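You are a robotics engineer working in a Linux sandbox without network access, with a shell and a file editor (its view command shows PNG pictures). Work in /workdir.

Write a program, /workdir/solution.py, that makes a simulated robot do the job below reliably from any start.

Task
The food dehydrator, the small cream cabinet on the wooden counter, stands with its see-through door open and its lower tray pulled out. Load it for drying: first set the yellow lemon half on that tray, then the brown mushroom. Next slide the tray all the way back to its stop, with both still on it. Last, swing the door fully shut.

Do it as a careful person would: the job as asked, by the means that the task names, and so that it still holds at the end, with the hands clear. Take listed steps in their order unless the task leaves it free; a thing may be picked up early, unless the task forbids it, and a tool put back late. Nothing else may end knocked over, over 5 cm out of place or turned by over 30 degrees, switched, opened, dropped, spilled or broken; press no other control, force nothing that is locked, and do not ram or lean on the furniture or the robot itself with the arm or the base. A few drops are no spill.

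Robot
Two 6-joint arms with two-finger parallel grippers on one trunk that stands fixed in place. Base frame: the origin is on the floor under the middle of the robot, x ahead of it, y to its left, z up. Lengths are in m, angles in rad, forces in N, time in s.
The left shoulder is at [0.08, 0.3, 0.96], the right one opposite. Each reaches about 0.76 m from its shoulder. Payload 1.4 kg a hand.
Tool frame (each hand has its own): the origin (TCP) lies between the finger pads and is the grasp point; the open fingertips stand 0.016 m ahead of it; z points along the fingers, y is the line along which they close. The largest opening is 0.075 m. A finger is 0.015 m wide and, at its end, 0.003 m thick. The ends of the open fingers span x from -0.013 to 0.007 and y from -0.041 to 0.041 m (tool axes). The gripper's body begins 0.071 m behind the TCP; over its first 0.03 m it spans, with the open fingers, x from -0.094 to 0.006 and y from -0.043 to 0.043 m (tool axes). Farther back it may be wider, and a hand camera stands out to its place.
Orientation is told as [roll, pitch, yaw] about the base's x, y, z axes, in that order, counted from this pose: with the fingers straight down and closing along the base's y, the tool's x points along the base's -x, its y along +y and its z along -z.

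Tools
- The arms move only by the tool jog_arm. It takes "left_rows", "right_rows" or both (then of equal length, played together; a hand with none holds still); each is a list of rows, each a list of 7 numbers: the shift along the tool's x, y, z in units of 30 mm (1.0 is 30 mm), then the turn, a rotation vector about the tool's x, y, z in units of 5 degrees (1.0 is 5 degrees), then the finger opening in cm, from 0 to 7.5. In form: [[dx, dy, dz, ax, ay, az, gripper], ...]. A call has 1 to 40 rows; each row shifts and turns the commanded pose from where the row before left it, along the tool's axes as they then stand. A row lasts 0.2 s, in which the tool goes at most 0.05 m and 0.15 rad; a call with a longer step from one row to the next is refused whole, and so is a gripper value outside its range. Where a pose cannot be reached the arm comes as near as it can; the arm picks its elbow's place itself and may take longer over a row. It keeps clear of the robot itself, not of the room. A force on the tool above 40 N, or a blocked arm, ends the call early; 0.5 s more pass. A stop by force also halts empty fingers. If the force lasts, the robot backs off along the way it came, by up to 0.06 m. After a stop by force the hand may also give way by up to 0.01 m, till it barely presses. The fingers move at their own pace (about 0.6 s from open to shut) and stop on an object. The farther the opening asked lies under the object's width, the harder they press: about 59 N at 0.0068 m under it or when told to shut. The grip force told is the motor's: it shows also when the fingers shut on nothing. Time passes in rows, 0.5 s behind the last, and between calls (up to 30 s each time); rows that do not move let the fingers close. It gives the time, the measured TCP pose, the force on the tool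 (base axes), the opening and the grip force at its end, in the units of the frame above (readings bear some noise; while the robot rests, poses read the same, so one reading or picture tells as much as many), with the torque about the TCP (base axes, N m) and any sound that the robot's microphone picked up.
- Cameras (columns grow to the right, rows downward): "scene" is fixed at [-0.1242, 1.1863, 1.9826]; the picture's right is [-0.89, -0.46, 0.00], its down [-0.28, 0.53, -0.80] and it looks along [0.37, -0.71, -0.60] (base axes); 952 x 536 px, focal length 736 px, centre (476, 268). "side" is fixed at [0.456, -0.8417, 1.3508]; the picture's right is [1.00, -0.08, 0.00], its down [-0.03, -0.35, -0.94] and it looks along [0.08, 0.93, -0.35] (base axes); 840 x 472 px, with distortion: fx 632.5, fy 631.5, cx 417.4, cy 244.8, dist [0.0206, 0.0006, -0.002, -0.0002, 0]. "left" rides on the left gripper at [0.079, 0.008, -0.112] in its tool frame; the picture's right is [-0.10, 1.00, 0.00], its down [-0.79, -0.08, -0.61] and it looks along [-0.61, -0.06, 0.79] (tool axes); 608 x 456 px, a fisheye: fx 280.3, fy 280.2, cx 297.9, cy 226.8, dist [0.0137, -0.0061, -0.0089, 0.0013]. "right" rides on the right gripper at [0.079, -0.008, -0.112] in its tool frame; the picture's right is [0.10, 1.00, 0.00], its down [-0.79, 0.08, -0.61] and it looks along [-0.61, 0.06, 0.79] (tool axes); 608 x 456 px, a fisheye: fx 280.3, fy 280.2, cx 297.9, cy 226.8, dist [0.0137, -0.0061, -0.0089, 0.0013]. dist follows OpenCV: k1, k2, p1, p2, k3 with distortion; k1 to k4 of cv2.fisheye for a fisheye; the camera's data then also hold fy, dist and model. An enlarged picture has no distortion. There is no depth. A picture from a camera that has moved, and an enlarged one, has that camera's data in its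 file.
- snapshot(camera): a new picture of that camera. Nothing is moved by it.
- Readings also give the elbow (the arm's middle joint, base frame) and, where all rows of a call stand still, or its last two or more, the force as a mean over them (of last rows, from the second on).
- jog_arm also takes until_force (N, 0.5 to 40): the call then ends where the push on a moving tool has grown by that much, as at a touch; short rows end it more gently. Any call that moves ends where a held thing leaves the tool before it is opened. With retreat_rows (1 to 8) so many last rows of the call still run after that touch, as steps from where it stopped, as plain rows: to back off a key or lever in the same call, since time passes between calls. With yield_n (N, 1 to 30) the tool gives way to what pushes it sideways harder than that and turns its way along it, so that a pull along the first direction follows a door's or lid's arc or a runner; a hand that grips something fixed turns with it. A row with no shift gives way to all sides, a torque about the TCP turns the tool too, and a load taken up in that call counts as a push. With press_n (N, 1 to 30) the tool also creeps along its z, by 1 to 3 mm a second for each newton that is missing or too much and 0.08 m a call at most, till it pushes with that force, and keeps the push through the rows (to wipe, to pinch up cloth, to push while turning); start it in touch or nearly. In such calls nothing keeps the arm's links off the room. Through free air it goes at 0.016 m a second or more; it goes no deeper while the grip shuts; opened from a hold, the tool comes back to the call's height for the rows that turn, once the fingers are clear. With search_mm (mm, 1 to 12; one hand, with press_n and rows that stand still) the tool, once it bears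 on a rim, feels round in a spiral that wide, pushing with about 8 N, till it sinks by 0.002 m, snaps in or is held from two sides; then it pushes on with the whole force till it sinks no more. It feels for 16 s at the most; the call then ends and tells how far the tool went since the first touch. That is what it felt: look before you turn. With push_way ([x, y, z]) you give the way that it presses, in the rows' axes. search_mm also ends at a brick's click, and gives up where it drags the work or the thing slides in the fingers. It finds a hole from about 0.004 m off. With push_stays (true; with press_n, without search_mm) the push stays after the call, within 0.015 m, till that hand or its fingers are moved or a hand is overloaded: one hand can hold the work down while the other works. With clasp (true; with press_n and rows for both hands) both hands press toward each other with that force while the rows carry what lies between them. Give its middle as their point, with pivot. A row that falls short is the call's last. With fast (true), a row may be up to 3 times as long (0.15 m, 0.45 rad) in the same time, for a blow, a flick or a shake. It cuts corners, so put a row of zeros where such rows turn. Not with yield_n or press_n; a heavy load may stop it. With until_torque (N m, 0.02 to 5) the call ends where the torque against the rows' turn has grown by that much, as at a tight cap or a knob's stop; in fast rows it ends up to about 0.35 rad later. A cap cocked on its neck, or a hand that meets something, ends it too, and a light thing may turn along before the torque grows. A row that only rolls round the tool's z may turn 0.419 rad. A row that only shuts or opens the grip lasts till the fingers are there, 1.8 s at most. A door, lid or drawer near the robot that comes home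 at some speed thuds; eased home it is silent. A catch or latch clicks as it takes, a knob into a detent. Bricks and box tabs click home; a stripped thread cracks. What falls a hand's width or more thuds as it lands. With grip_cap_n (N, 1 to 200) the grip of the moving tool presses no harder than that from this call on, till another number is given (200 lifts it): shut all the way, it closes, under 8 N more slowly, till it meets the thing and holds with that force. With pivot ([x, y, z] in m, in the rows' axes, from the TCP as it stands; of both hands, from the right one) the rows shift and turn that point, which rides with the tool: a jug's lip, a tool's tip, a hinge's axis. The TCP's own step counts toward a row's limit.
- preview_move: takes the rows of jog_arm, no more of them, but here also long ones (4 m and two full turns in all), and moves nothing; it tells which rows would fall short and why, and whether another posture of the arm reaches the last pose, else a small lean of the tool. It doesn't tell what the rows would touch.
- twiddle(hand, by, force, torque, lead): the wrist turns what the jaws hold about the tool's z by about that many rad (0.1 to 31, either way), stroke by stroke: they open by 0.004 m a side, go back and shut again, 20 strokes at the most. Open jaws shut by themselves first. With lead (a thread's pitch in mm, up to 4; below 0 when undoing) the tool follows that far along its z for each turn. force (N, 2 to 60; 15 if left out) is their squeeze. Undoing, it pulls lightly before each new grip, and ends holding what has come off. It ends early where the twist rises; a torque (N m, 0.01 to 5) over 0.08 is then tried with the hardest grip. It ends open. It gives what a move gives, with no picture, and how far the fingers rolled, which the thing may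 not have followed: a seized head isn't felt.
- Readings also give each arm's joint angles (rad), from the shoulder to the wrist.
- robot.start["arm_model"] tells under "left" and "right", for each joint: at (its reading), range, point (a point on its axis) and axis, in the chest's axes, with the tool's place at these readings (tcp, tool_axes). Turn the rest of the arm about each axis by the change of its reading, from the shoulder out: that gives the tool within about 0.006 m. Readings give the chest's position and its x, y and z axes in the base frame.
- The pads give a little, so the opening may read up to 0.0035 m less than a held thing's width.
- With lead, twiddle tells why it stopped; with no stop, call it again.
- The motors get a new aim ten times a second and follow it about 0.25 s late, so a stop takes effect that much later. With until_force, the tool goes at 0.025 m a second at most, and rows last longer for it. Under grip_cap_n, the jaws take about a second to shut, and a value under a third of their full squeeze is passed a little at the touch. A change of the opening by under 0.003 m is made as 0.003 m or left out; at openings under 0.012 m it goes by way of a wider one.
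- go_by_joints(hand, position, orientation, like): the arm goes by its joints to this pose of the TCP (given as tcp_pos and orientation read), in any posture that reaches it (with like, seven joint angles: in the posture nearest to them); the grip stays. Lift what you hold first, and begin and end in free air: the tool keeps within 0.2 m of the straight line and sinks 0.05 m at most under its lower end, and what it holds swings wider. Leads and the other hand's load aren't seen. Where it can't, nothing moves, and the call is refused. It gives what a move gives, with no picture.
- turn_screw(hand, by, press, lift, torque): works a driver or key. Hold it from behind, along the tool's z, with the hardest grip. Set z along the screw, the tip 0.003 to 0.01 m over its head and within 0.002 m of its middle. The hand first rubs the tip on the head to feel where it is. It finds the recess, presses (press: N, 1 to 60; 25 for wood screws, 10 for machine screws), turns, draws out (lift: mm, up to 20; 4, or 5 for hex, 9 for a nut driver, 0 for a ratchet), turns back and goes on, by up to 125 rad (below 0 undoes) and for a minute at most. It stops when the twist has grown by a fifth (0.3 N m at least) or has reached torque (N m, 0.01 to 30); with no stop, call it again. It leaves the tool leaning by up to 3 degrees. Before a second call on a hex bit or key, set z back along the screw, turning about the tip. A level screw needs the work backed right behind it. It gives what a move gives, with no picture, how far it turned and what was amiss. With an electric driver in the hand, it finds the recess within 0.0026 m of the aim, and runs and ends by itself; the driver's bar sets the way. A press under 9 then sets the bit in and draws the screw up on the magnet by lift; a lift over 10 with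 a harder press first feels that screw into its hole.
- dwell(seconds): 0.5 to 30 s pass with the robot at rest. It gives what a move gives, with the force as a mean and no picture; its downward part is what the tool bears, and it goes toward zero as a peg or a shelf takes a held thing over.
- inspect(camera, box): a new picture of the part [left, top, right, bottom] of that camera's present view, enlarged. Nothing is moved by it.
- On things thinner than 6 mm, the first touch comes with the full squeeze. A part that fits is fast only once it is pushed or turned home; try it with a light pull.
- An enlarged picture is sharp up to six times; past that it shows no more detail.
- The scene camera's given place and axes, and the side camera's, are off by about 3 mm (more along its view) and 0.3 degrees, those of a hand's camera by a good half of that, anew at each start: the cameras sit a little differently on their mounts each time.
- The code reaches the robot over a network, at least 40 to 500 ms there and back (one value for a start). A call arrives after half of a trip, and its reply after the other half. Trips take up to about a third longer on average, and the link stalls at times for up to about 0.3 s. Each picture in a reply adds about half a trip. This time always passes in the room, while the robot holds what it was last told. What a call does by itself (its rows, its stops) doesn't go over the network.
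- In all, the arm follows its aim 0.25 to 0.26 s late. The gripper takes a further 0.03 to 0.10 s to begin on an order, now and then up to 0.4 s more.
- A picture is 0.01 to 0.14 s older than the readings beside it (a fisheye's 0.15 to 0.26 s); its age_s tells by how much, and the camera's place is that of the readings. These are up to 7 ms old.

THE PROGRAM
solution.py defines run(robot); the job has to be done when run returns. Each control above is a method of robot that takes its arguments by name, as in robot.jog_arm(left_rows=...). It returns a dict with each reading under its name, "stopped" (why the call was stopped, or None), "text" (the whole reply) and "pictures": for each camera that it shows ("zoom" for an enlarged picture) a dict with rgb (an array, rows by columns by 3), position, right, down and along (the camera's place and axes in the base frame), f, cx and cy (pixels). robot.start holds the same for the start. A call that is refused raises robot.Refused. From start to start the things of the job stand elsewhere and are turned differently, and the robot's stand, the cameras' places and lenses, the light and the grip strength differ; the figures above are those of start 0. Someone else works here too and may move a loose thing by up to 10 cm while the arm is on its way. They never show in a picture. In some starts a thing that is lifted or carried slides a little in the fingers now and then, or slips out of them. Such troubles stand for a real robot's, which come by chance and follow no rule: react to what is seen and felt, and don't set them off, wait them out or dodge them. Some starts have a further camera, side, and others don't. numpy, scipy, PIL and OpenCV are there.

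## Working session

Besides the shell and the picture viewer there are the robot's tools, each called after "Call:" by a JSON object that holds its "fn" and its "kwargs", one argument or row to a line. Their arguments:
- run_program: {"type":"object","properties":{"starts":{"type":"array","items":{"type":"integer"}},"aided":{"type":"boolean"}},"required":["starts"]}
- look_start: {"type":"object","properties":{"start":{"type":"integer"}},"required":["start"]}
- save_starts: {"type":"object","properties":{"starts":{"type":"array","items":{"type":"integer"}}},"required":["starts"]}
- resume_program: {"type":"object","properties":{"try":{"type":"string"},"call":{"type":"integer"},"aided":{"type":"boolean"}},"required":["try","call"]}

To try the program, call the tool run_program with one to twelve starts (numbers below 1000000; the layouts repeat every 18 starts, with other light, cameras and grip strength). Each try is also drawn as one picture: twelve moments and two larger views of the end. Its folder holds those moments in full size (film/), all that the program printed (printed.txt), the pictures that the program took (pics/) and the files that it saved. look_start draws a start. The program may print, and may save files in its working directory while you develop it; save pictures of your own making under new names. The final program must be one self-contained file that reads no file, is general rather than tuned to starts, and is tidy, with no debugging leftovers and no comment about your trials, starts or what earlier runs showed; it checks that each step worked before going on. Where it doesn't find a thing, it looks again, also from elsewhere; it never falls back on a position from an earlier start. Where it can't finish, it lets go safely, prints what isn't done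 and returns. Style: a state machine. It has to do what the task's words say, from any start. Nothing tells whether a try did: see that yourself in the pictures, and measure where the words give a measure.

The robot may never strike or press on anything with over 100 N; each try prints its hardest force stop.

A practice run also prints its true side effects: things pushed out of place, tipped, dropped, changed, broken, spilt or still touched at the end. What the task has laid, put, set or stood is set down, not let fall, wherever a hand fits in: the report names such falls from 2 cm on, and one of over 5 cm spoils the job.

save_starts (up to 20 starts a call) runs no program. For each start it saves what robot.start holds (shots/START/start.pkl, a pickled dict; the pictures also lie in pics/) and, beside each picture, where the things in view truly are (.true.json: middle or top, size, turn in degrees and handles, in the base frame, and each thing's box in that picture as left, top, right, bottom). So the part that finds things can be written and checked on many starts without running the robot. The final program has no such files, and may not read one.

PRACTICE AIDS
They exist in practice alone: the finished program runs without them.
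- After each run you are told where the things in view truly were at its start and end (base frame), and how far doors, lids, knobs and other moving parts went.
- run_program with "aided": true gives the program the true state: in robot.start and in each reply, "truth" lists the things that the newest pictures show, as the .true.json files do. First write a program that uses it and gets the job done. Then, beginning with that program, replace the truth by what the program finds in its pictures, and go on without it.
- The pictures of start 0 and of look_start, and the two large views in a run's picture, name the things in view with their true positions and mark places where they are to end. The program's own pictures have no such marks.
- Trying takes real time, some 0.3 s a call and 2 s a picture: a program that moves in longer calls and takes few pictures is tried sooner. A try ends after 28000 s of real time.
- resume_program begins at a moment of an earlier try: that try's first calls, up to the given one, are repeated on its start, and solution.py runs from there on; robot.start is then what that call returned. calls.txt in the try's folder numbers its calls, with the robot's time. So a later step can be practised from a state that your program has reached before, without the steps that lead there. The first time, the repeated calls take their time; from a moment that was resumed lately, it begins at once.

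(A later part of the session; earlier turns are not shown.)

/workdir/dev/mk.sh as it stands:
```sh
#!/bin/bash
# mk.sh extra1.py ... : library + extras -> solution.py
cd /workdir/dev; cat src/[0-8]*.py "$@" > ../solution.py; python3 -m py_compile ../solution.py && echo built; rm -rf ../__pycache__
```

```bash
cd /workdir/dev; cat src/30_cabinet.py src/40_things.py; cat x_dev.py
```

```text
# ------------------------------------------------------------------ finding the cabinet

GOOD_FIT = 0.55                     # the share of a model's edge points that have to find their edge


def box_edges(box, eye, spacing, outline_only):
    """Points and tangents along the box's edges that face the eye."""
    low, high, seen_from = np.array(box.low), np.array(box.high), box.local(eye)
    axes = turn(UP * box.yaw)
    points, tangents = [], []
    for k in range(3):
        i, j = (k + 1) % 3, (k + 2) % 3
        count = max(1, round((high[k] - low[k]) / spacing))
        for a, faces_a in ((low[i], seen_from[i] < low[i]), (high[i], seen_from[i] > high[i])):
            for b, faces_b in ((low[j], seen_from[j] < low[j]), (high[j], seen_from[j] > high[j])):
                if (faces_a != faces_b) if outline_only else (faces_a or faces_b):
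                    p = np.empty((count, 3))
                    p[:, i], p[:, j] = a, b
                    p[:, k] = low[k] + (np.arange(count) + 0.5) / count * (high[k] - low[k])
                    points.append(box.origin + p @ axes.T)
                    tangents.append(np.tile(axes[:, k], (count, 1)))
    return np.vstack(points), np.vstack(tangents)


def cabinet_edges(cabinet, eye, spacing):
    """The cabinet's edges that can be seen from the eye: points, tangents, and which are the tray's."""
    d, w, t = CABINET_DEPTH, CABINET_HALF_WIDTH, CABINET_WALL
    seam, rounding = CAVITY_TOP + t, 0.003
    parts = []
    p, way = box_edges(cabinet.box((0, -w, 0), (d, w, seam)), eye, spacing, False)
    parts.append((p, way, 0))
    head = cabinet.box((rounding, rounding - w, seam), (d - rounding, w - rounding, CABINET_HEIGHT - rounding))
    p, way = box_edges(head, eye, spacing, False)
    above = cabinet.local(p)[:, 2] > seam + 1e-3
    parts.append((p[above], way[above], 0))
    if cabinet.local(eye)[0] < 0:
        p, way = box_edges(cabinet.box((0, t - w, t), (1e-6, w - t, CAVITY_TOP)), eye, spacing, False)
        flat = np.abs(way @ cabinet.axes[:, 0]) < 0.5
        parts.append((p[flat], way[flat], 0))
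    for upper in (False, True):
        plate, tab = cabinet.tray(upper)
        p, way = box_edges(plate, eye, spacing * 0.6, True)
        x = cabinet.local(p)[:, 0]
        keep = x < max(plate.low[0] + 1e-3, 0.0)
        parts.append((p[keep], way[keep], not upper))
        p, way = box_edges(tab, eye, spacing * 0.4, True)
        keep = cabinet.local(p)[:, 0] < tab.high[0] - 1e-3
        parts.append((p[keep], way[keep], not upper))
    points, tangents = np.vstack([p for p, _, _ in parts]), np.vstack([way for _, way, _ in parts])
    on_tray = np.concatenate([np.full(len(p), bool(flag)) for p, _, flag in parts])
    solids = [head] + cabinet.shell()[1:] + cabinet.tray() + cabinet.tray(True)
    solids.append(cabinet.box((0, -w, CAVITY_TOP), (d, w, seam)))
    seen = ~np.any([solid.hides(eye, points) for solid in solids], 0)
    return points[seen], tangents[seen], on_tray[seen]


def mean_edge_score(view, uv, normal, reach):
    """Mean edge score over the last axis; points out of sight count as a little better than no edge."""
    score = np.where(view.shows(uv), view.edge_score(uv, normal, reach), 0.3)
    return score.mean(-1)


def search_cabinet(views, reach_from, like):
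    """Try the outline of a cabinet like this one at every place on the counter that the arms could work at."""
    step, options = 0.012, []
    offsets = places(np.zeros(3), np.eye(3), *[(-4 * step, 4 * step, step)] * 2)[:, None]
    for x, y, yaw in product(np.arange(0.5, 1.0, 9 * step), np.arange(-0.45, 0.5, 9 * step), range(-16, 17, 8)):
        origin = np.array([reach_from[0] + x, reach_from[1] + y, COUNTER_HEIGHT])
        guess, score = replace(like, origin=origin, yaw=np.radians(yaw)), 0
        for view in views:
            points, tangents, _ = cabinet_edges(guess, view.eye, 0.03)
            uv, normal = image_normals(view, points + offsets, tangents)
            score = score + mean_edge_score(view, uv, normal, int(np.ceil(view.size_of(0.7 * step, origin))))
        options.append((score.max(), replace(guess, origin=origin + offsets[np.argmax(score), 0])))
    return max(options, key=lambda option: option[0])[1]


def fit_edges(shape_of, views, spread, widths, start=None):
    """Bring a model's edges onto those in the pictures.

    `shape_of(x)` gives, for each view, a function of the unknowns that places the model's edge
    points, and their tangents. The unknowns are `spread` (a matrix) times standard normal numbers.
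    Returns the unknowns, their covariance and the share of the points that found their edge.
    """
    z = np.zeros(len(spread)) if start is None else np.linalg.solve(spread, start)
    for width in widths:
        targets, clear, shown = [], [], []
        for view, (place, tangents) in zip(views, shape_of(spread @ z)):
            uv, normal = image_normals(view, place(spread @ z), tangents)
            offset, quality = view.nearest_edges(uv, normal, width)
            targets.append((view, place, uv + offset[:, None] * normal, normal))
            clear.append(quality * view.shows(uv))
            shown.append(view.shows(uv))
        clear, shown = np.concatenate(clear), np.concatenate(shown)

        def misses(y):
            return np.concatenate([np.sum((view.project(place(spread @ y)) - uv) * normal, -1)
                                   for view, place, uv, normal in targets])

        miss = misses(z)
        slope = np.stack([(misses(z + 1e-2 * e) - miss) / 1e-2 for e in np.eye(len(z))], 1)
        for _ in range(4):
            weight = clear / (1 + (miss / max(0.4 * width, 0.8)) ** 2) / max(0.5 * width, 1.5) ** 2
            stiffness = slope.T @ (weight[:, None] * slope) + np.eye(len(z))
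            z = z - np.linalg.solve(stiffness, slope.T @ (weight * miss) + z)
            miss = misses(z)
    found = (np.abs(miss) < 1.5) & (clear > 0.25)
    return spread @ z, spread @ np.linalg.solve(stiffness, spread.T), found.sum() / max(shown.sum(), 20)


def refine_cabinet(views, guess):
    """Fit the cabinet's place, the tray's travel and each camera's own small turn and shift."""
    def cabinet_of(x):
        return replace(guess, origin=guess.origin + x[:3], yaw=guess.yaw + x[3], tray_out=guess.tray_out + x[4])

    def shape_of(now):
        cabinet, shapes = cabinet_of(now), []
        for k, view in enumerate(views):
            points, tangents, on_tray = cabinet_edges(cabinet, view.eye, 0.012)

            def place(x, local=cabinet.local(points), on_tray=on_tray, eye=view.eye, k=5 + 6 * k):
                p = cabinet_of(x).point(local - np.outer(on_tray, [x[4] - now[4], 0, 0]))
                return eye + (p - eye) @ turn(x[k:k + 3]).T + x[k + 3:k + 6]
            shapes.append((place, tangents))
        return shapes

    doubts = [[np.radians(3)] * 3 + [0.008] * 3 if view.model == "fisheye" else [np.radians(0.3)] * 3 + [0.004] * 3
              for view in views]
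    spread = np.concatenate([[0.03, 0.03, 0.001, 0.1, 0.02], *doubts])
    x, _, share = fit_edges(shape_of, views, np.diag(spread), (10, 7, 5, 3, 2, 2))
    return cabinet_of(x), -x[5:].reshape(-1, 6), share


def sight_cabinet(view, tcp, cabinet, effect, covariance):
    """Fit the cabinet's edges in a hand picture.

    The unknowns are the arm's errors, which have this covariance and turn the hand about the TCP
    and shift it as the matrix `effect` tells, and, last, a change of the tray's travel.
    """
    spread = block_diag(np.linalg.cholesky(covariance), 0.002)
    count = len(spread)

    def edges(now, spacing):
        move = effect @ now[:-1]
        eye = tcp + move[3:] + turn(move[:3]) @ (view.eye - tcp)
        points, tangents, on_tray = cabinet_edges(replace(cabinet, tray_out=cabinet.tray_out + now[-1]), eye, spacing)
        slide = np.outer(on_tray, -cabinet.axes[:, 0])

        def place(x, along=0.0):
            move = x[..., :-1] @ effect.T
            p = points + along * tangents + (x[..., -1, None, None] - now[-1]) * slide
            return tcp + (p - tcp - move[..., None, 3:]) @ turn(move[..., :3])
        return place, tangents @ turn(move[:3])

    place, _ = edges(np.zeros(count), 0.025)
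    tries = RANDOM.normal(size=(4000, count))
    for reach, scatter in ((10, 0.35), (7, 0.22), (5, 0.14), (3, 0.08)):
        uv = view.project(place(tries @ spread.T))
        way = view.project(place(tries @ spread.T, 1e-3)) - uv
        score = mean_edge_score(view, uv, np.stack([way[..., 1], -way[..., 0]], -1), reach)
        best = tries[np.argsort(0.002 * np.sum(tries ** 2, -1) - score)[:40]]
        tries = np.vstack([best, np.repeat(best, 30, 0) + RANDOM.normal(size=(1200, count)) * scatter])
    fits = [fit_edges(lambda now: [edges(now, 0.01)], [view], spread, (7, 5, 3, 2, 2), spread @ start)
            for start in (np.zeros(count), *best[::10])]
    return max(fits, key=lambda fit: fit[2] - 0.003 * np.sum(np.linalg.solve(spread, fit[0]) ** 2))


def outline_score(views, boxes, solids, keep):
    """How well those points of the boxes' outlines that `keep` picks lie on edges in the pictures."""
    scores = []
    for view in views:
        parts = [box_edges(box, view.eye, spacing, True) for box, spacing in zip(boxes, (0.012, 0.005))]
        points, tangents = (np.vstack(column) for column in zip(*parts))
        points, tangents = points[keep(points)], tangents[keep(points)]
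        uv, normal = image_normals(view, points, tangents)
        seen = view.shows(uv) & ~np.any([solid.hides(view.eye, points) for solid in solids], 0)
        scores.append(np.where(seen, view.edge_score(uv, normal, 2), 0.25).mean())
    return np.mean(scores)


def door_score(views, cabinet):
    """How well the door's rim and handle fit the pictures."""
    pane, handle = cabinet.door()
    bar = replace(handle, high=(handle.low[0] + 0.01, *handle.high[1:]))
    return outline_score(views, [pane, bar], cabinet.shell() + cabinet.tray(), lambda p: pane.local(p)[:, 1] < -0.04)


def tray_score(views, cabinet):
    """How well the lower tray's front rim and tab fit the pictures."""
    return outline_score(views, cabinet.tray(), cabinet.shell() + cabinet.tray(upper=True),
                         lambda p: cabinet.local(p)[:, 0] < cabinet.tray_front + 0.001)


def find_door(views, cabinet, angles, bias=0.0):
    """The cabinet with its door at the likeliest of these angles; `bias` favours the wider ones."""
    options = [replace(cabinet, door_angle=angle) for angle in angles]
    return max(options, key=lambda option: door_score(views, option) + bias * option.door_angle)


def find_tray(views, cabinet):
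    """The cabinet with its lower tray at the likeliest place along its runners; near its last one, in doubt."""
    options = [replace(cabinet, tray_out=travel) for travel in np.arange(-0.004, TRAY_TRAVEL, 0.002)]
    return max(options, key=lambda option: (tray_score(views, option)
                                            - 0.08 * (abs(option.tray_out - cabinet.tray_out) > 0.02)))


# ------------------------------------------------------------------ finding loose things

def above(value, limit, softness):
    return 0.5 + 0.5 * np.tanh((value - limit) / softness)


def looks_like_lemon(brightness, warmth, redness):
    return above(-redness, 0.11, 0.04) * above(warmth, -0.25, 0.1) * above(brightness, -1.3, 0.2)


def looks_like_mushroom(brightness, warmth, redness):
    return (above(redness, 0.028, 0.014) * above(-redness, -0.15, 0.03)
            * above(warmth, -0.36, 0.07) * above(-warmth, -0.16, 0.07) * above(brightness, -1.4, 0.2))


def looks_like_metal(brightness, warmth, _redness):
    return above(-warmth, 0.3, 0.1) * above(warmth, -0.95, 0.1) * above(brightness, -0.9, 0.2)


@dataclass(frozen=True, eq=False)
class Kind:
    """A round thing: its (radius, height) profile and a test of its colour against the counter's."""
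    name: str
    profile: np.ndarray
    looks_like: Callable
    stand: float = 0.0              # radius of what it stands on
    tumbles: tuple = ()             # the slants at which it may come to lie after a fall
    grip_height: float = 0.0        # the fingers take it this high over its base ...
    pads: np.ndarray = None         # ... with one of these points of the tool, the surest first, ...
    gape: float = 0.0               # ... closing from this opening ...
    nip: float = 0.0                # ... by so much, ...
    cap: float = 200.0              # ... with at most this force (N); with no cap they keep to the opening best
    may_lean: float = 0.0           # it still comes to stand when let go at this slant

    @property
    def radius(self):
        return self.profile[:, 0].max()

    @property
    def width(self):
        return 2 * self.radius

    @property
    def release(self):
        return min(self.width + 0.016, WIDE_OPEN)

    @property
    def height(self):
        return self.profile[:, 1].max()

    @property
    def middle(self):
        return (self.profile[:, 1].min() + self.height) / 2

    def depth(self, axis):
        """How far the thing reaches below its middle when its axis points this way."""
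        rise = axis[..., 2:]
        hull = np.vstack([[self.stand, 0.0], self.profile])
        return np.max(np.sqrt(np.maximum(1 - rise ** 2, 0)) * hull[:, 0] - rise * (hull[:, 1] - self.middle), -1)

    def outline(self, middle, axis, eye, count):
        """Points round the thing's silhouette, and the tangents there."""
        sight = middle - eye
        distance = np.linalg.norm(sight, axis=-1)[..., None, None]
        ahead = unit(sight)[..., None, :]
        side = unit(np.cross(ahead, axis))
        angle = ((np.arange(count) + 0.5) * 2 * np.pi / count)[:, None]
        outward = np.cos(angle) * side + np.sin(angle) * np.cross(side, ahead)
        normal = unit(outward - self.radius / distance * ahead)
        rise = normal @ axis
        level = normal - rise[..., None] * axis
        support = np.stack([np.linalg.norm(level, axis=-1), rise], -1) @ self.profile.T
        rim = self.profile[np.argmax(support, -1)] - [0, self.middle]
        return middle[..., None, :] + rim[..., :1] * unit(level) + rim[..., 1:] * axis, np.cross(ahead, outward)


@dataclass(frozen=True, eq=False)
class Food:
    """A thing of this kind where it was seen."""
    kind: Kind
    middle: np.ndarray
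    axis: np.ndarray

    @classmethod
    def resting(cls, kind, spot, axis=UP):
        return cls(kind, spot + kind.depth(axis) * UP, axis)

    @property
    def foot(self):
        return self.middle - self.kind.depth(self.axis) * UP

    def bulk(self):
        return Post(self.foot, self.kind.radius + 0.001, self.kind.depth(self.axis) + self.kind.depth(-self.axis))


def rounded(*corners):
    """A profile through these (radius, height) corners, given in mm, with its corners eased."""
    points = np.array(corners) / 1000
    cuts = np.stack([0.75 * points[:-1] + 0.25 * points[1:], 0.25 * points[:-1] + 0.75 * points[1:]], 1)
< truncated 53 characters > points[-1]])


LEMON = Kind("lemon half",
             rounded((27.4, 0), (27.2, 5), (25.9, 10), (23.6, 14.7),
                     (19.8, 19.5), (11.5, 24.5), (4.8, 28.3), (1, 29.3)),
             looks_like_lemon, stand=0.027, tumbles=(np.radians(155),),
             grip_height=0.0075, pads=np.array([[0.0, 0.0, 0.009]]),
             gape=0.0588, nip=0.0086, cap=4.5, may_lean=np.radians(18))
MUSHROOM = Kind("mushroom",
                rounded((19.3, 15), (21.2, 16), (23.4, 20), (24.2, 25), (23.4, 30), (21, 35), (16, 39.5), (1, 44.5)),
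                looks_like_mushroom, stand=0.009, tumbles=tuple(np.radians([45, 81, 170])),
                grip_height=0.025, pads=np.array([[-0.003, 0.0, 0.0], [-0.003, 0.0, 0.006]]),
                gape=0.0514, nip=0.0021, may_lean=np.radians(6))
CAN_RADIUS, CAN_HEIGHT = 0.0265, 0.088
CAN_LID = Kind("lid", np.array([[0.022, 0.0]]), looks_like_metal)


def wood_colour(view, cabinet):
    """The counter's colour in this picture, from the stretch before and beside the cabinet."""
    uv = view.project(places(cabinet.origin, cabinet.axes, (-0.2, 0.2, 0.008), (-0.7, 0.2, 0.008)))
    colours = view.colour[view.index(uv[view.shows(uv)])]
    colours = colours[(colours[:, 1] > 0.3) & (np.abs(colours[:, 2]) < 0.1)]
    return np.median(colours, 0) if len(colours) > 30 else np.array([4.9, 0.67, 0.0])


def thing_scores(view, wood, kind, middles, axis, solids):
    """For each place: how well the thing's colour and outline fit there, and how much of it is in sight."""
    points, tangents = kind.outline(middles, axis, view.eye, 16)
    middle = points.mean(1, keepdims=True)
    inner = np.concatenate([middle + 0.75 * (points - middle), middle + 0.35 * (points[:, ::2] - middle)], 1)
    outer = middle + 1.35 * (points - middle)

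    def sample(where):
        uv = view.project(where)
        seen = view.shows(uv)
        for solid in solids:
            seen &= ~solid.hides(view.eye, where)
        return uv, seen

    def mean(values, seen):
        return np.sum(values * seen, 1) / np.maximum(seen.sum(1), 3)

    def likeness(uv):
        return kind.looks_like(*np.moveaxis(view.colour[view.index(uv)] - wood, -1, 0))

    uv, in_sight = sample(inner)
    inside = mean(likeness(uv), in_sight)
    uv, seen = sample(outer)
    outside = mean(likeness(uv), seen)
    uv, seen = sample(points)
    reach = int(np.clip(view.size_of(0.003, middles.mean(0)), 2, 5))
    edges = mean(view.edge_score(uv, image_normals(view, points, tangents)[1], reach), seen)
    return 0.65 * inside - 0.35 * outside + 0.5 * edges * np.sqrt(inside), in_sight.mean(1)


def can_scores(view, wood, feet, solids):
    """A can shows a metal lid over an upright wall that is neither bare wood nor metal."""
    lid, in_sight = thing_scores(view, wood, CAN_LID, feet + CAN_HEIGHT * UP, UP, solids)
    heights = np.linspace(0.012, 0.075, 8)[:, None, None]
    sideways = unit(np.cross(feet - view.eye, UP))[:, None, None] * np.array([-1, 1])[:, None] * CAN_RADIUS
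    walls = (feet[:, None, None] + heights * UP + sideways).reshape(len(feet), -1, 3)
    uv, normal = image_normals(view, walls, UP)
    wall = mean_edge_score(view, uv, normal, int(np.clip(view.size_of(0.003, feet.mean(0)), 2, 5)))
    front = feet[:, None] + heights[:5, 0] * UP - CAN_RADIUS * unit((feet - view.eye) * [1, 1, 0])[:, None]
    label = above((view.colour[view.index(view.project(front))] - wood)[..., 1], -0.42, 0.1).mean(1)
    return (0.6 * lid + 0.7 * wall * np.sqrt(np.maximum(lid, 0))) * (0.4 + 0.6 * label), in_sight


def pooled(results):
    """One score for each place from the scores of several pictures."""
    score, in_sight = (np.array(column) for column in zip(*results))
    return np.sum(score * in_sight, 0) / (np.sum(in_sight, 0) + 0.15)


def peaks(points, score, apart, least):
    """The points with the best scores over `least`, none of them nearer to another than `apart`."""
    score, found = score.copy(), []
    while score.max() > least:
        found.append(points[np.argmax(score)])
        score[np.linalg.norm(points - found[-1], axis=1) < apart] = least
    return found


def fit_food(views, food, spread, solids=()):
    """Fit the food's outline; returns it at its new place, and the share of the outline that was found."""
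    def shape_of(now):
        shapes = []
        for view in views:
            points, tangents = food.kind.outline(food.middle + now, food.axis, view.eye, 60)
            seen = ~np.any([np.zeros(60, bool)] + [solid.hides(view.eye, points) for solid in solids], 0)
            shapes.append((lambda x, p=points[seen]: p + x - now, tangents[seen]))
        return shapes

    x, _, share = fit_edges(shape_of, views, np.diag(spread), (7, 5, 3, 2, 2))
    return replace(food, middle=food.middle + x), share


def find_food(views, cabinet, kind, cans, loaded):
    """The thing where it likeliest lies, on the counter or on the tray, and its score.

    Once it has been `loaded`, it takes more to believe that it lies on the counter, the more so far from the tray.
    """
    inset = 0.02
    spots = np.vstack([
        places(cabinet.origin, cabinet.axes, (-COUNTER_AHEAD, 0.16, 0.007), (-0.72, 0.14, 0.007)),
        places(cabinet.point([cabinet.tray_front, 0, TRAY_MESH]), cabinet.axes,
               (inset, TRAY_DEPTH - inset, 0.007), (inset - TRAY_HALF_WIDTH, TRAY_HALF_WIDTH - inset, 0.007))])
    plate = cabinet.tray()[0]
    solids = cabinet.shell() + [replace(plate, high=(*plate.high[:2], TRAY_MESH)), cabinet.tray(upper=True)[0]]
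    woods = [wood_colour(view, cabinet) for view in views]

    def scores(where, axis):
        middles = where + kind.depth(axis) * UP
        score = pooled([thing_scores(view, wood, kind, middles, axis, solids) for view, wood in zip(views, woods)])
        in_can = np.any([can.distance(middles) < 0.01 for can in cans], 0)
        strayed = np.maximum(np.linalg.norm(cabinet.local(where) - [-0.08, 0, 0], axis=-1), 0.18)
        return score - 0.2 * in_can - 0.8 * loaded * strayed * ~cabinet.at_tray_height(where)

    score = scores(spots, UP)
    spots = np.vstack([places(spot, cabinet.axes, *[(-0.012, 0.012, 0.003)] * 2)
                       for spot in peaks(spots, score, 0.03, score.max() - 0.15)[:5]])
    axes = [UP] + [np.cos(slant) * UP + np.sin(slant) * heading(yaw)
                   for slant in kind.tumbles for yaw in np.radians(np.arange(0, 360, 30))]
    table = np.array([scores(spots, axis) - (0 if axis is UP else 0.04) for axis in axes])
    lie, spot = np.unravel_index(np.argmax(table), table.shape)
    food, _ = fit_food(views, Food.resting(kind, spots[spot], axes[lie]), [0.005, 0.005, 0.001], solids)
    return food, table.max()


def find_cans(views, cabinet):
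    feet = places(cabinet.origin, cabinet.axes, (-COUNTER_AHEAD, 0.1, 0.006), (-0.75, -0.16, 0.006))
    score = pooled([can_scores(view, wood_colour(view, cabinet), feet, cabinet.shell()) for view in views])
    return [Post(foot, CAN_RADIUS, CAN_HEIGHT) for foot in peaks(feet, score, 2 * CAN_RADIUS, 0.45)]


def spot_food(view, cabinet, food):
    """Where a hand picture shows the food; None if it isn't near where it is expected."""
    ahead = unit(food.middle - view.eye)
    side = unit(np.cross(ahead, UP))
    middles = places(food.middle, np.stack([ahead, side, np.cross(side, ahead)], 1),
                     (-0.02, 0.02, 0.005), (-0.021, 0.021, 0.003), (-0.015, 0.015, 0.003))
    score = pooled([thing_scores(view, wood_colour(view, cabinet), food.kind, middles, food.axis, [])])
    best = np.argmax(score - 4 * np.linalg.norm(middles - food.middle, axis=1))
    found, share = fit_food([view], replace(food, middle=middles[best]), [0.004] * 3)
    sure = score[best] > 0.5 and share > 0.68 if food.axis[2] > 0.9 else score[best] > 0.25 and share > 0.45
    return found if sure else None


# ---- dev harness
import pickle, time as _time, traceback
_LOG=[]; _OUT=open('dev.txt','w'); _TRUTH={}; _RD={}
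def _say(*a): print(*a,file=_OUT,flush=True)
np.set_printoptions(precision=1,suppress=True,linewidth=220)
_MODEL={'arm_model': {'left': {'at': [0.00384, 0.13736, 0.0, 2.06455, 0.93445, 1.56434, -0.00559], 'range': [[-2.58309, 3.01942], [-1.53589, 2.05949], [0.0, 0.0], [0.03491, 3.05433], [-1.53589, 1.53589], [0.03491, 3.10669], [-2.05949, 2.05949]], 'point': [[0.06, 0.3, -0.0409], [0.08, 0.2999, 0.0], [0.08, 0.2999, 0.0], [0.1161, 0.2998, 0.2615], [0.3493, 0.2988, 0.1654], [0.3892, 0.2987, 0.0916], [0.3499, 0.2986, 0.0561]], 'axis': [[0.0, 0.0, -1.0], [0.0039, 1.0, 0.0], [0.0, 0.0, 0.0], [0.0039, 1.0, 0.0], [0.0039, 1.0, 0.0], [1.0, -0.0039, 0.0053], [-0.0053, 0.0064, 1.0]], 'slides': [False, False, False, False, False, False, False], 'tcp': [0.3066, 0.2982, -0.0751], 'tool_axes': [[-0.9999, 0.0095, -0.0054], [0.0095, 0.9999, -0.0064], [0.0053, -0.0064, -1.0]]}, 'right': {'at': [-0.00436, 0.46792, 0.0, 1.62874, 1.04737, 1.56835, -0.00559], 'range': [[-2.58309, 3.01942], [-1.53589, 2.05949], [0.0, 0.0], [0.03491, 3.05433], [-1.53589, 1.53589], [0.03491, 3.10669], [-2.05949, 2.05949]], 'point': [[0.06, -0.3, -0.0409], [0.08, -0.3001, 0.0], [0.08, -0.3001, 0.0], [0.1991, -0.3006, 0.2356], [0.4411, -0.3017, 0.1645], [0.4804, -0.3019, 0.0904], [0.4408, -0.3016, 0.0552]], 'axis': [[0.0, 0.0, 1.0], [0.0044, 1.0, 0.0], [0.0, 0.0, 0.0], [0.0044, 1.0, 0.0], [0.0044, 1.0, 0.0], [-1.0, 0.0044, 0.0025], [-0.0025, 0.0024, -1.0]], 'slides': [False, False, False, False, False, False, False], 'tcp': [0.3965, -0.3013, -0.0757], 'tool_axes': [[-1.0, -0.0011, 0.0025], [-0.0011, 1.0, 0.0024], [-0.0025, 0.0024, -1.0]]}}, 'chest position': [-0.0, 0.0, 0.96]}
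def _pack(r):
    r=dict(r)
    if r.get('pictures'): r['pictures']={k:{**p,'rgb':None} for k,p in r['pictures'].items()}
    return r
class _Rec:
    def __init__(s,r):
        s.r=r; s.start=r.start; s.Refused=r.Refused
        if 'arm_model' not in s.start or len(s.start.get('pictures') or {})<3:
            s.start={**r.dwell(seconds=0.5),**_MODEL,'pictures':{'scene':None,'side':None}}
            try: r.snapshot(camera='side')
            except r.Refused: del s.start['pictures']['side']
            _LOG.append(('start',{},{**s.start,'pictures':{}})); s.note(s.start); return
        _LOG.append(('start',{},_pack(r.start))); s.note(r.start)
    def note(s,r):
        for t in r.get('truth') or []: _TRUTH[t['name']]=t
        _RD.update(r)
    def __getattr__(s,n):
        def f(**k):
            r=getattr(s.r,n)(**k); _LOG.append((n,k,_pack(r))); s.note(r)
            if n=='jog_arm':
                odd={a:b for a,b in r.items() if not any(w in a for w in('tcp_pos','orientation','wrist_','grip','joint','elbow','chest','time','text','pictures','truth','mean force')) and b}
                if odd: _say('    !',len(_LOG)-1,odd)
            return r
        return f
def _mm(p): return (np.asarray(p)*1000).round(1)
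def _wrap(owner,name,show):
    f=owner[name] if isinstance(owner,dict) else getattr(owner,name)
    def g(*a,**k):
        r=f(*a,**k); _say('   ',name,f'#{len(_LOG)-1}',show(r,*a,**k)); return r
    if isinstance(owner,dict): owner[name]=g
    else: setattr(owner,name,g)
def _tr(kind):
    t=_TRUTH.get(kind.name); h=_TRUTH.get('dehydrator door')
    if not t or not h: return ''
    return f"true {_mm(np.array(t['centre'])-(np.array(h['pivot'])-HINGE))} tilt {t.get('tilt')}"
def _fd(f): return None if f is None else f"{_loc(f.middle-(f.kind.middle-f.kind.height/2)*f.axis)} tilt {np.degrees(np.arccos(np.clip(f.axis[2],-1,1))):.0f}"
def _ang(R): return np.degrees([np.arctan2(R[1,2],R[0,2]),np.arccos(-R[2,2])]).round(1)
_J=[None]
def _loc(p): return _mm(_J[0].cabinet.local(p)) if _J[0].cabinet else _mm(p)
G=globals()
_CASES=[]
def _pv(v): return {'pic':{**v.picture,'rgb':cv2.imencode('.png',v.picture['rgb'])[1]},'blocked':cv2.imencode('.png',v.blocked)[1]}
def _keep(name):
    f=G[name]
    def g(v,c,*a,**kw):
        more=dict(kind=a[0].kind.name,middle=a[0].middle,axis=a[0].axis) if name=='spot_food' else {}
        _CASES.append(dict(fn=name,n=len(_LOG)-1,views=[_pv(x) for x in (v if isinstance(v,list) else [v])],cab=vars(c),truth=dict(_TRUTH),held=_J[0].load is not None,pose=_J[0].right.pose(),width=_J[0].right.width,**more))
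        return f(v,c,*a,**kw)
    G[name]=g
_sight0=Arm.sight
def _sight(a,view,cab,*x,**k):
    before=a.pose(); cov=a.covariance; r=_sight0(a,view,cab,*x,**k)
    _CASES.append(dict(fn='sight',n=len(_LOG)-1,views=[_pv(view)],cab=vars(cab),hand=a.hand,base=a.kinematics.base,reading=a.reading(),before=before,cov=cov,pose=a.pose(),ok=r,held=_J[0].load is not None,truth=dict(_TRUTH),drag=a.drag.copy(),width=a.width))
    return r
Arm.sight=_sight
_keep('spot_food'); _keep('find_tray'); _keep('find_door')
_wrap(G,'find_food',lambda r,v,c,k,*a:f'{k.name} {_fd(r[0])} score {r[1]:.2f} {_tr(k)}')
_wrap(G,'spot_food',lambda r,v,c,f:f'{f.kind.name} {_fd(r)} {"" if r is None else _mm(r.middle-f.middle)} {_tr(f.kind)}')
_wrap(G,'find_cans',lambda r,v,c,*a:[_mm(c.local(p.foot))[:2].round().tolist() for p in r])
_wrap(G,'sight_cabinet',lambda r,v,tcp,c,e,*a:f'share {r[2]:.2f} shift {_mm((e@r[0][:-1])[3:])} turn {np.degrees((e@r[0][:-1])[:3])}')
_wrap(G,'find_door',lambda r,*a,**k:f'{np.degrees(r.door_angle):.1f} true {_TRUTH.get("dehydrator door",{}).get("now")}')
_wrap(G,'find_tray',lambda r,*a,**k:f'{1000*r.tray_out:.0f} true {_TRUTH.get("lower dehydrator tray",{}).get("now")}')
_wrap(Arm,'follow',lambda r,a,P,st,*x,**k:f'{a.hand[0]} at {_loc(a.pose()[0])} {_ang(a.pose()[1])} miss {_mm(a.pose()[0]-P[-1][0])} F {a.force} w {a.width*1000:.1f} f {a.readings[a.hand+"_gripper_force"]}')
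_wrap(Arm,'press',lambda r,a,*x:f'reached {r*1000:.1f}')
_wrap(Arm,'open_to',lambda r,a,o,**k:f'{o*1000:.1f} w {a.width*1000:.1f} f {a.readings[a.hand+"_gripper_force"]}')
_wrap(Arm,'shut',lambda r,a,o,**k:f'{a.hand[0]} {o} w {a.width*1000:.1f} f {a.readings[a.hand+"_gripper_force"]}')
def run(robot):
    rec=_Rec(robot); job=Job(rec); _J[0]=job
    import inspect as _i
    src=[n for n in vars(Job) if callable(getattr(Job,n))]
    for n in src[src.index('locate'):]:
        if len(_i.signature(getattr(Job,n)).parameters)>1: continue
        def mk(n,f):
            def g():
                _say(n,f't={_RD.get("time")}','mt',_TRUTH.get('mushroom',{}).get('tilt'), *([f'grasp {_ang(job.grasp.axes)} app {_mm(job.grasp.approach)} merit {job.grasp.merit*1000:.0f}'] if n=='close_in' else []),*([f'spot {_loc(job.placing.spot)} {_ang(job.placing.axes)} merit {job.placing.merit*1000:.0f} held {_mm(job.load.middle)}'] if n=='set_down' else []))
                try: return f()
                except Blocked as e: _say('   BLOCKED',e); raise
            return g
        setattr(job,n,mk(n,getattr(job,n)))
    try: job.run()
    except Exception: _say(traceback.format_exc()); print('CRASH')
    finally:
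        _say('end',_RD.get('time'))
        pickle.dump(_CASES,open('cases.pkl','wb'))
        if type(robot).__name__!='Replay': pickle.dump(_LOG,open('log.pkl','wb'))
```

```bash
cd /workdir/dev; cat x_noside.py; python3 smoke.py 014_start1 2>&1 | tail -5; ./mk.sh x_dev.py; ls /workdir/runs | tail -5; df -h /workdir | tail -1
```

```text
# ---- dev: ignore the side camera; on some starts go through look_around first
_init0=Job.__init__; _locate0=Job.locate
def _init(s,robot):
    _init0(s,robot); s.watching=['scene']; s._force=False
def _locate(self):
    if self._force:
        self._force=False; return self.look_around
    return _locate0(self)
Job.__init__=_init; Job.locate=_locate
push_tray -> locate 4.8s 360 MB
swing_door -> check_door 4.7s 360 MB
check_door -> swing_door 1.1s 360 MB
Not done: tray slid in, door shut
give_up -> None 0.0s 360 MB
built
063_start5034
063_start5035
064_start5031
065_start5031
066_start5031
/dev/vda        252G  7.6G   74G  10% /
```

```bash
cd /workdir/dev; sed -i 's/s._force=False$/s._force=True/' x_noside.py; cat x_noside.py; ./mk.sh x_dev.py x_noside.py
```

```text
# ---- dev: ignore the side camera; on some starts go through look_around first
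_init0=Job.__init__; _locate0=Job.locate
def _init(s,robot):
    _init0(s,robot); s.watching=['scene']; s._force=True
def _locate(self):
    if self._force:
        self._force=False; return self.look_around
    return _locate0(self)
Job.__init__=_init; Job.locate=_locate
built
```

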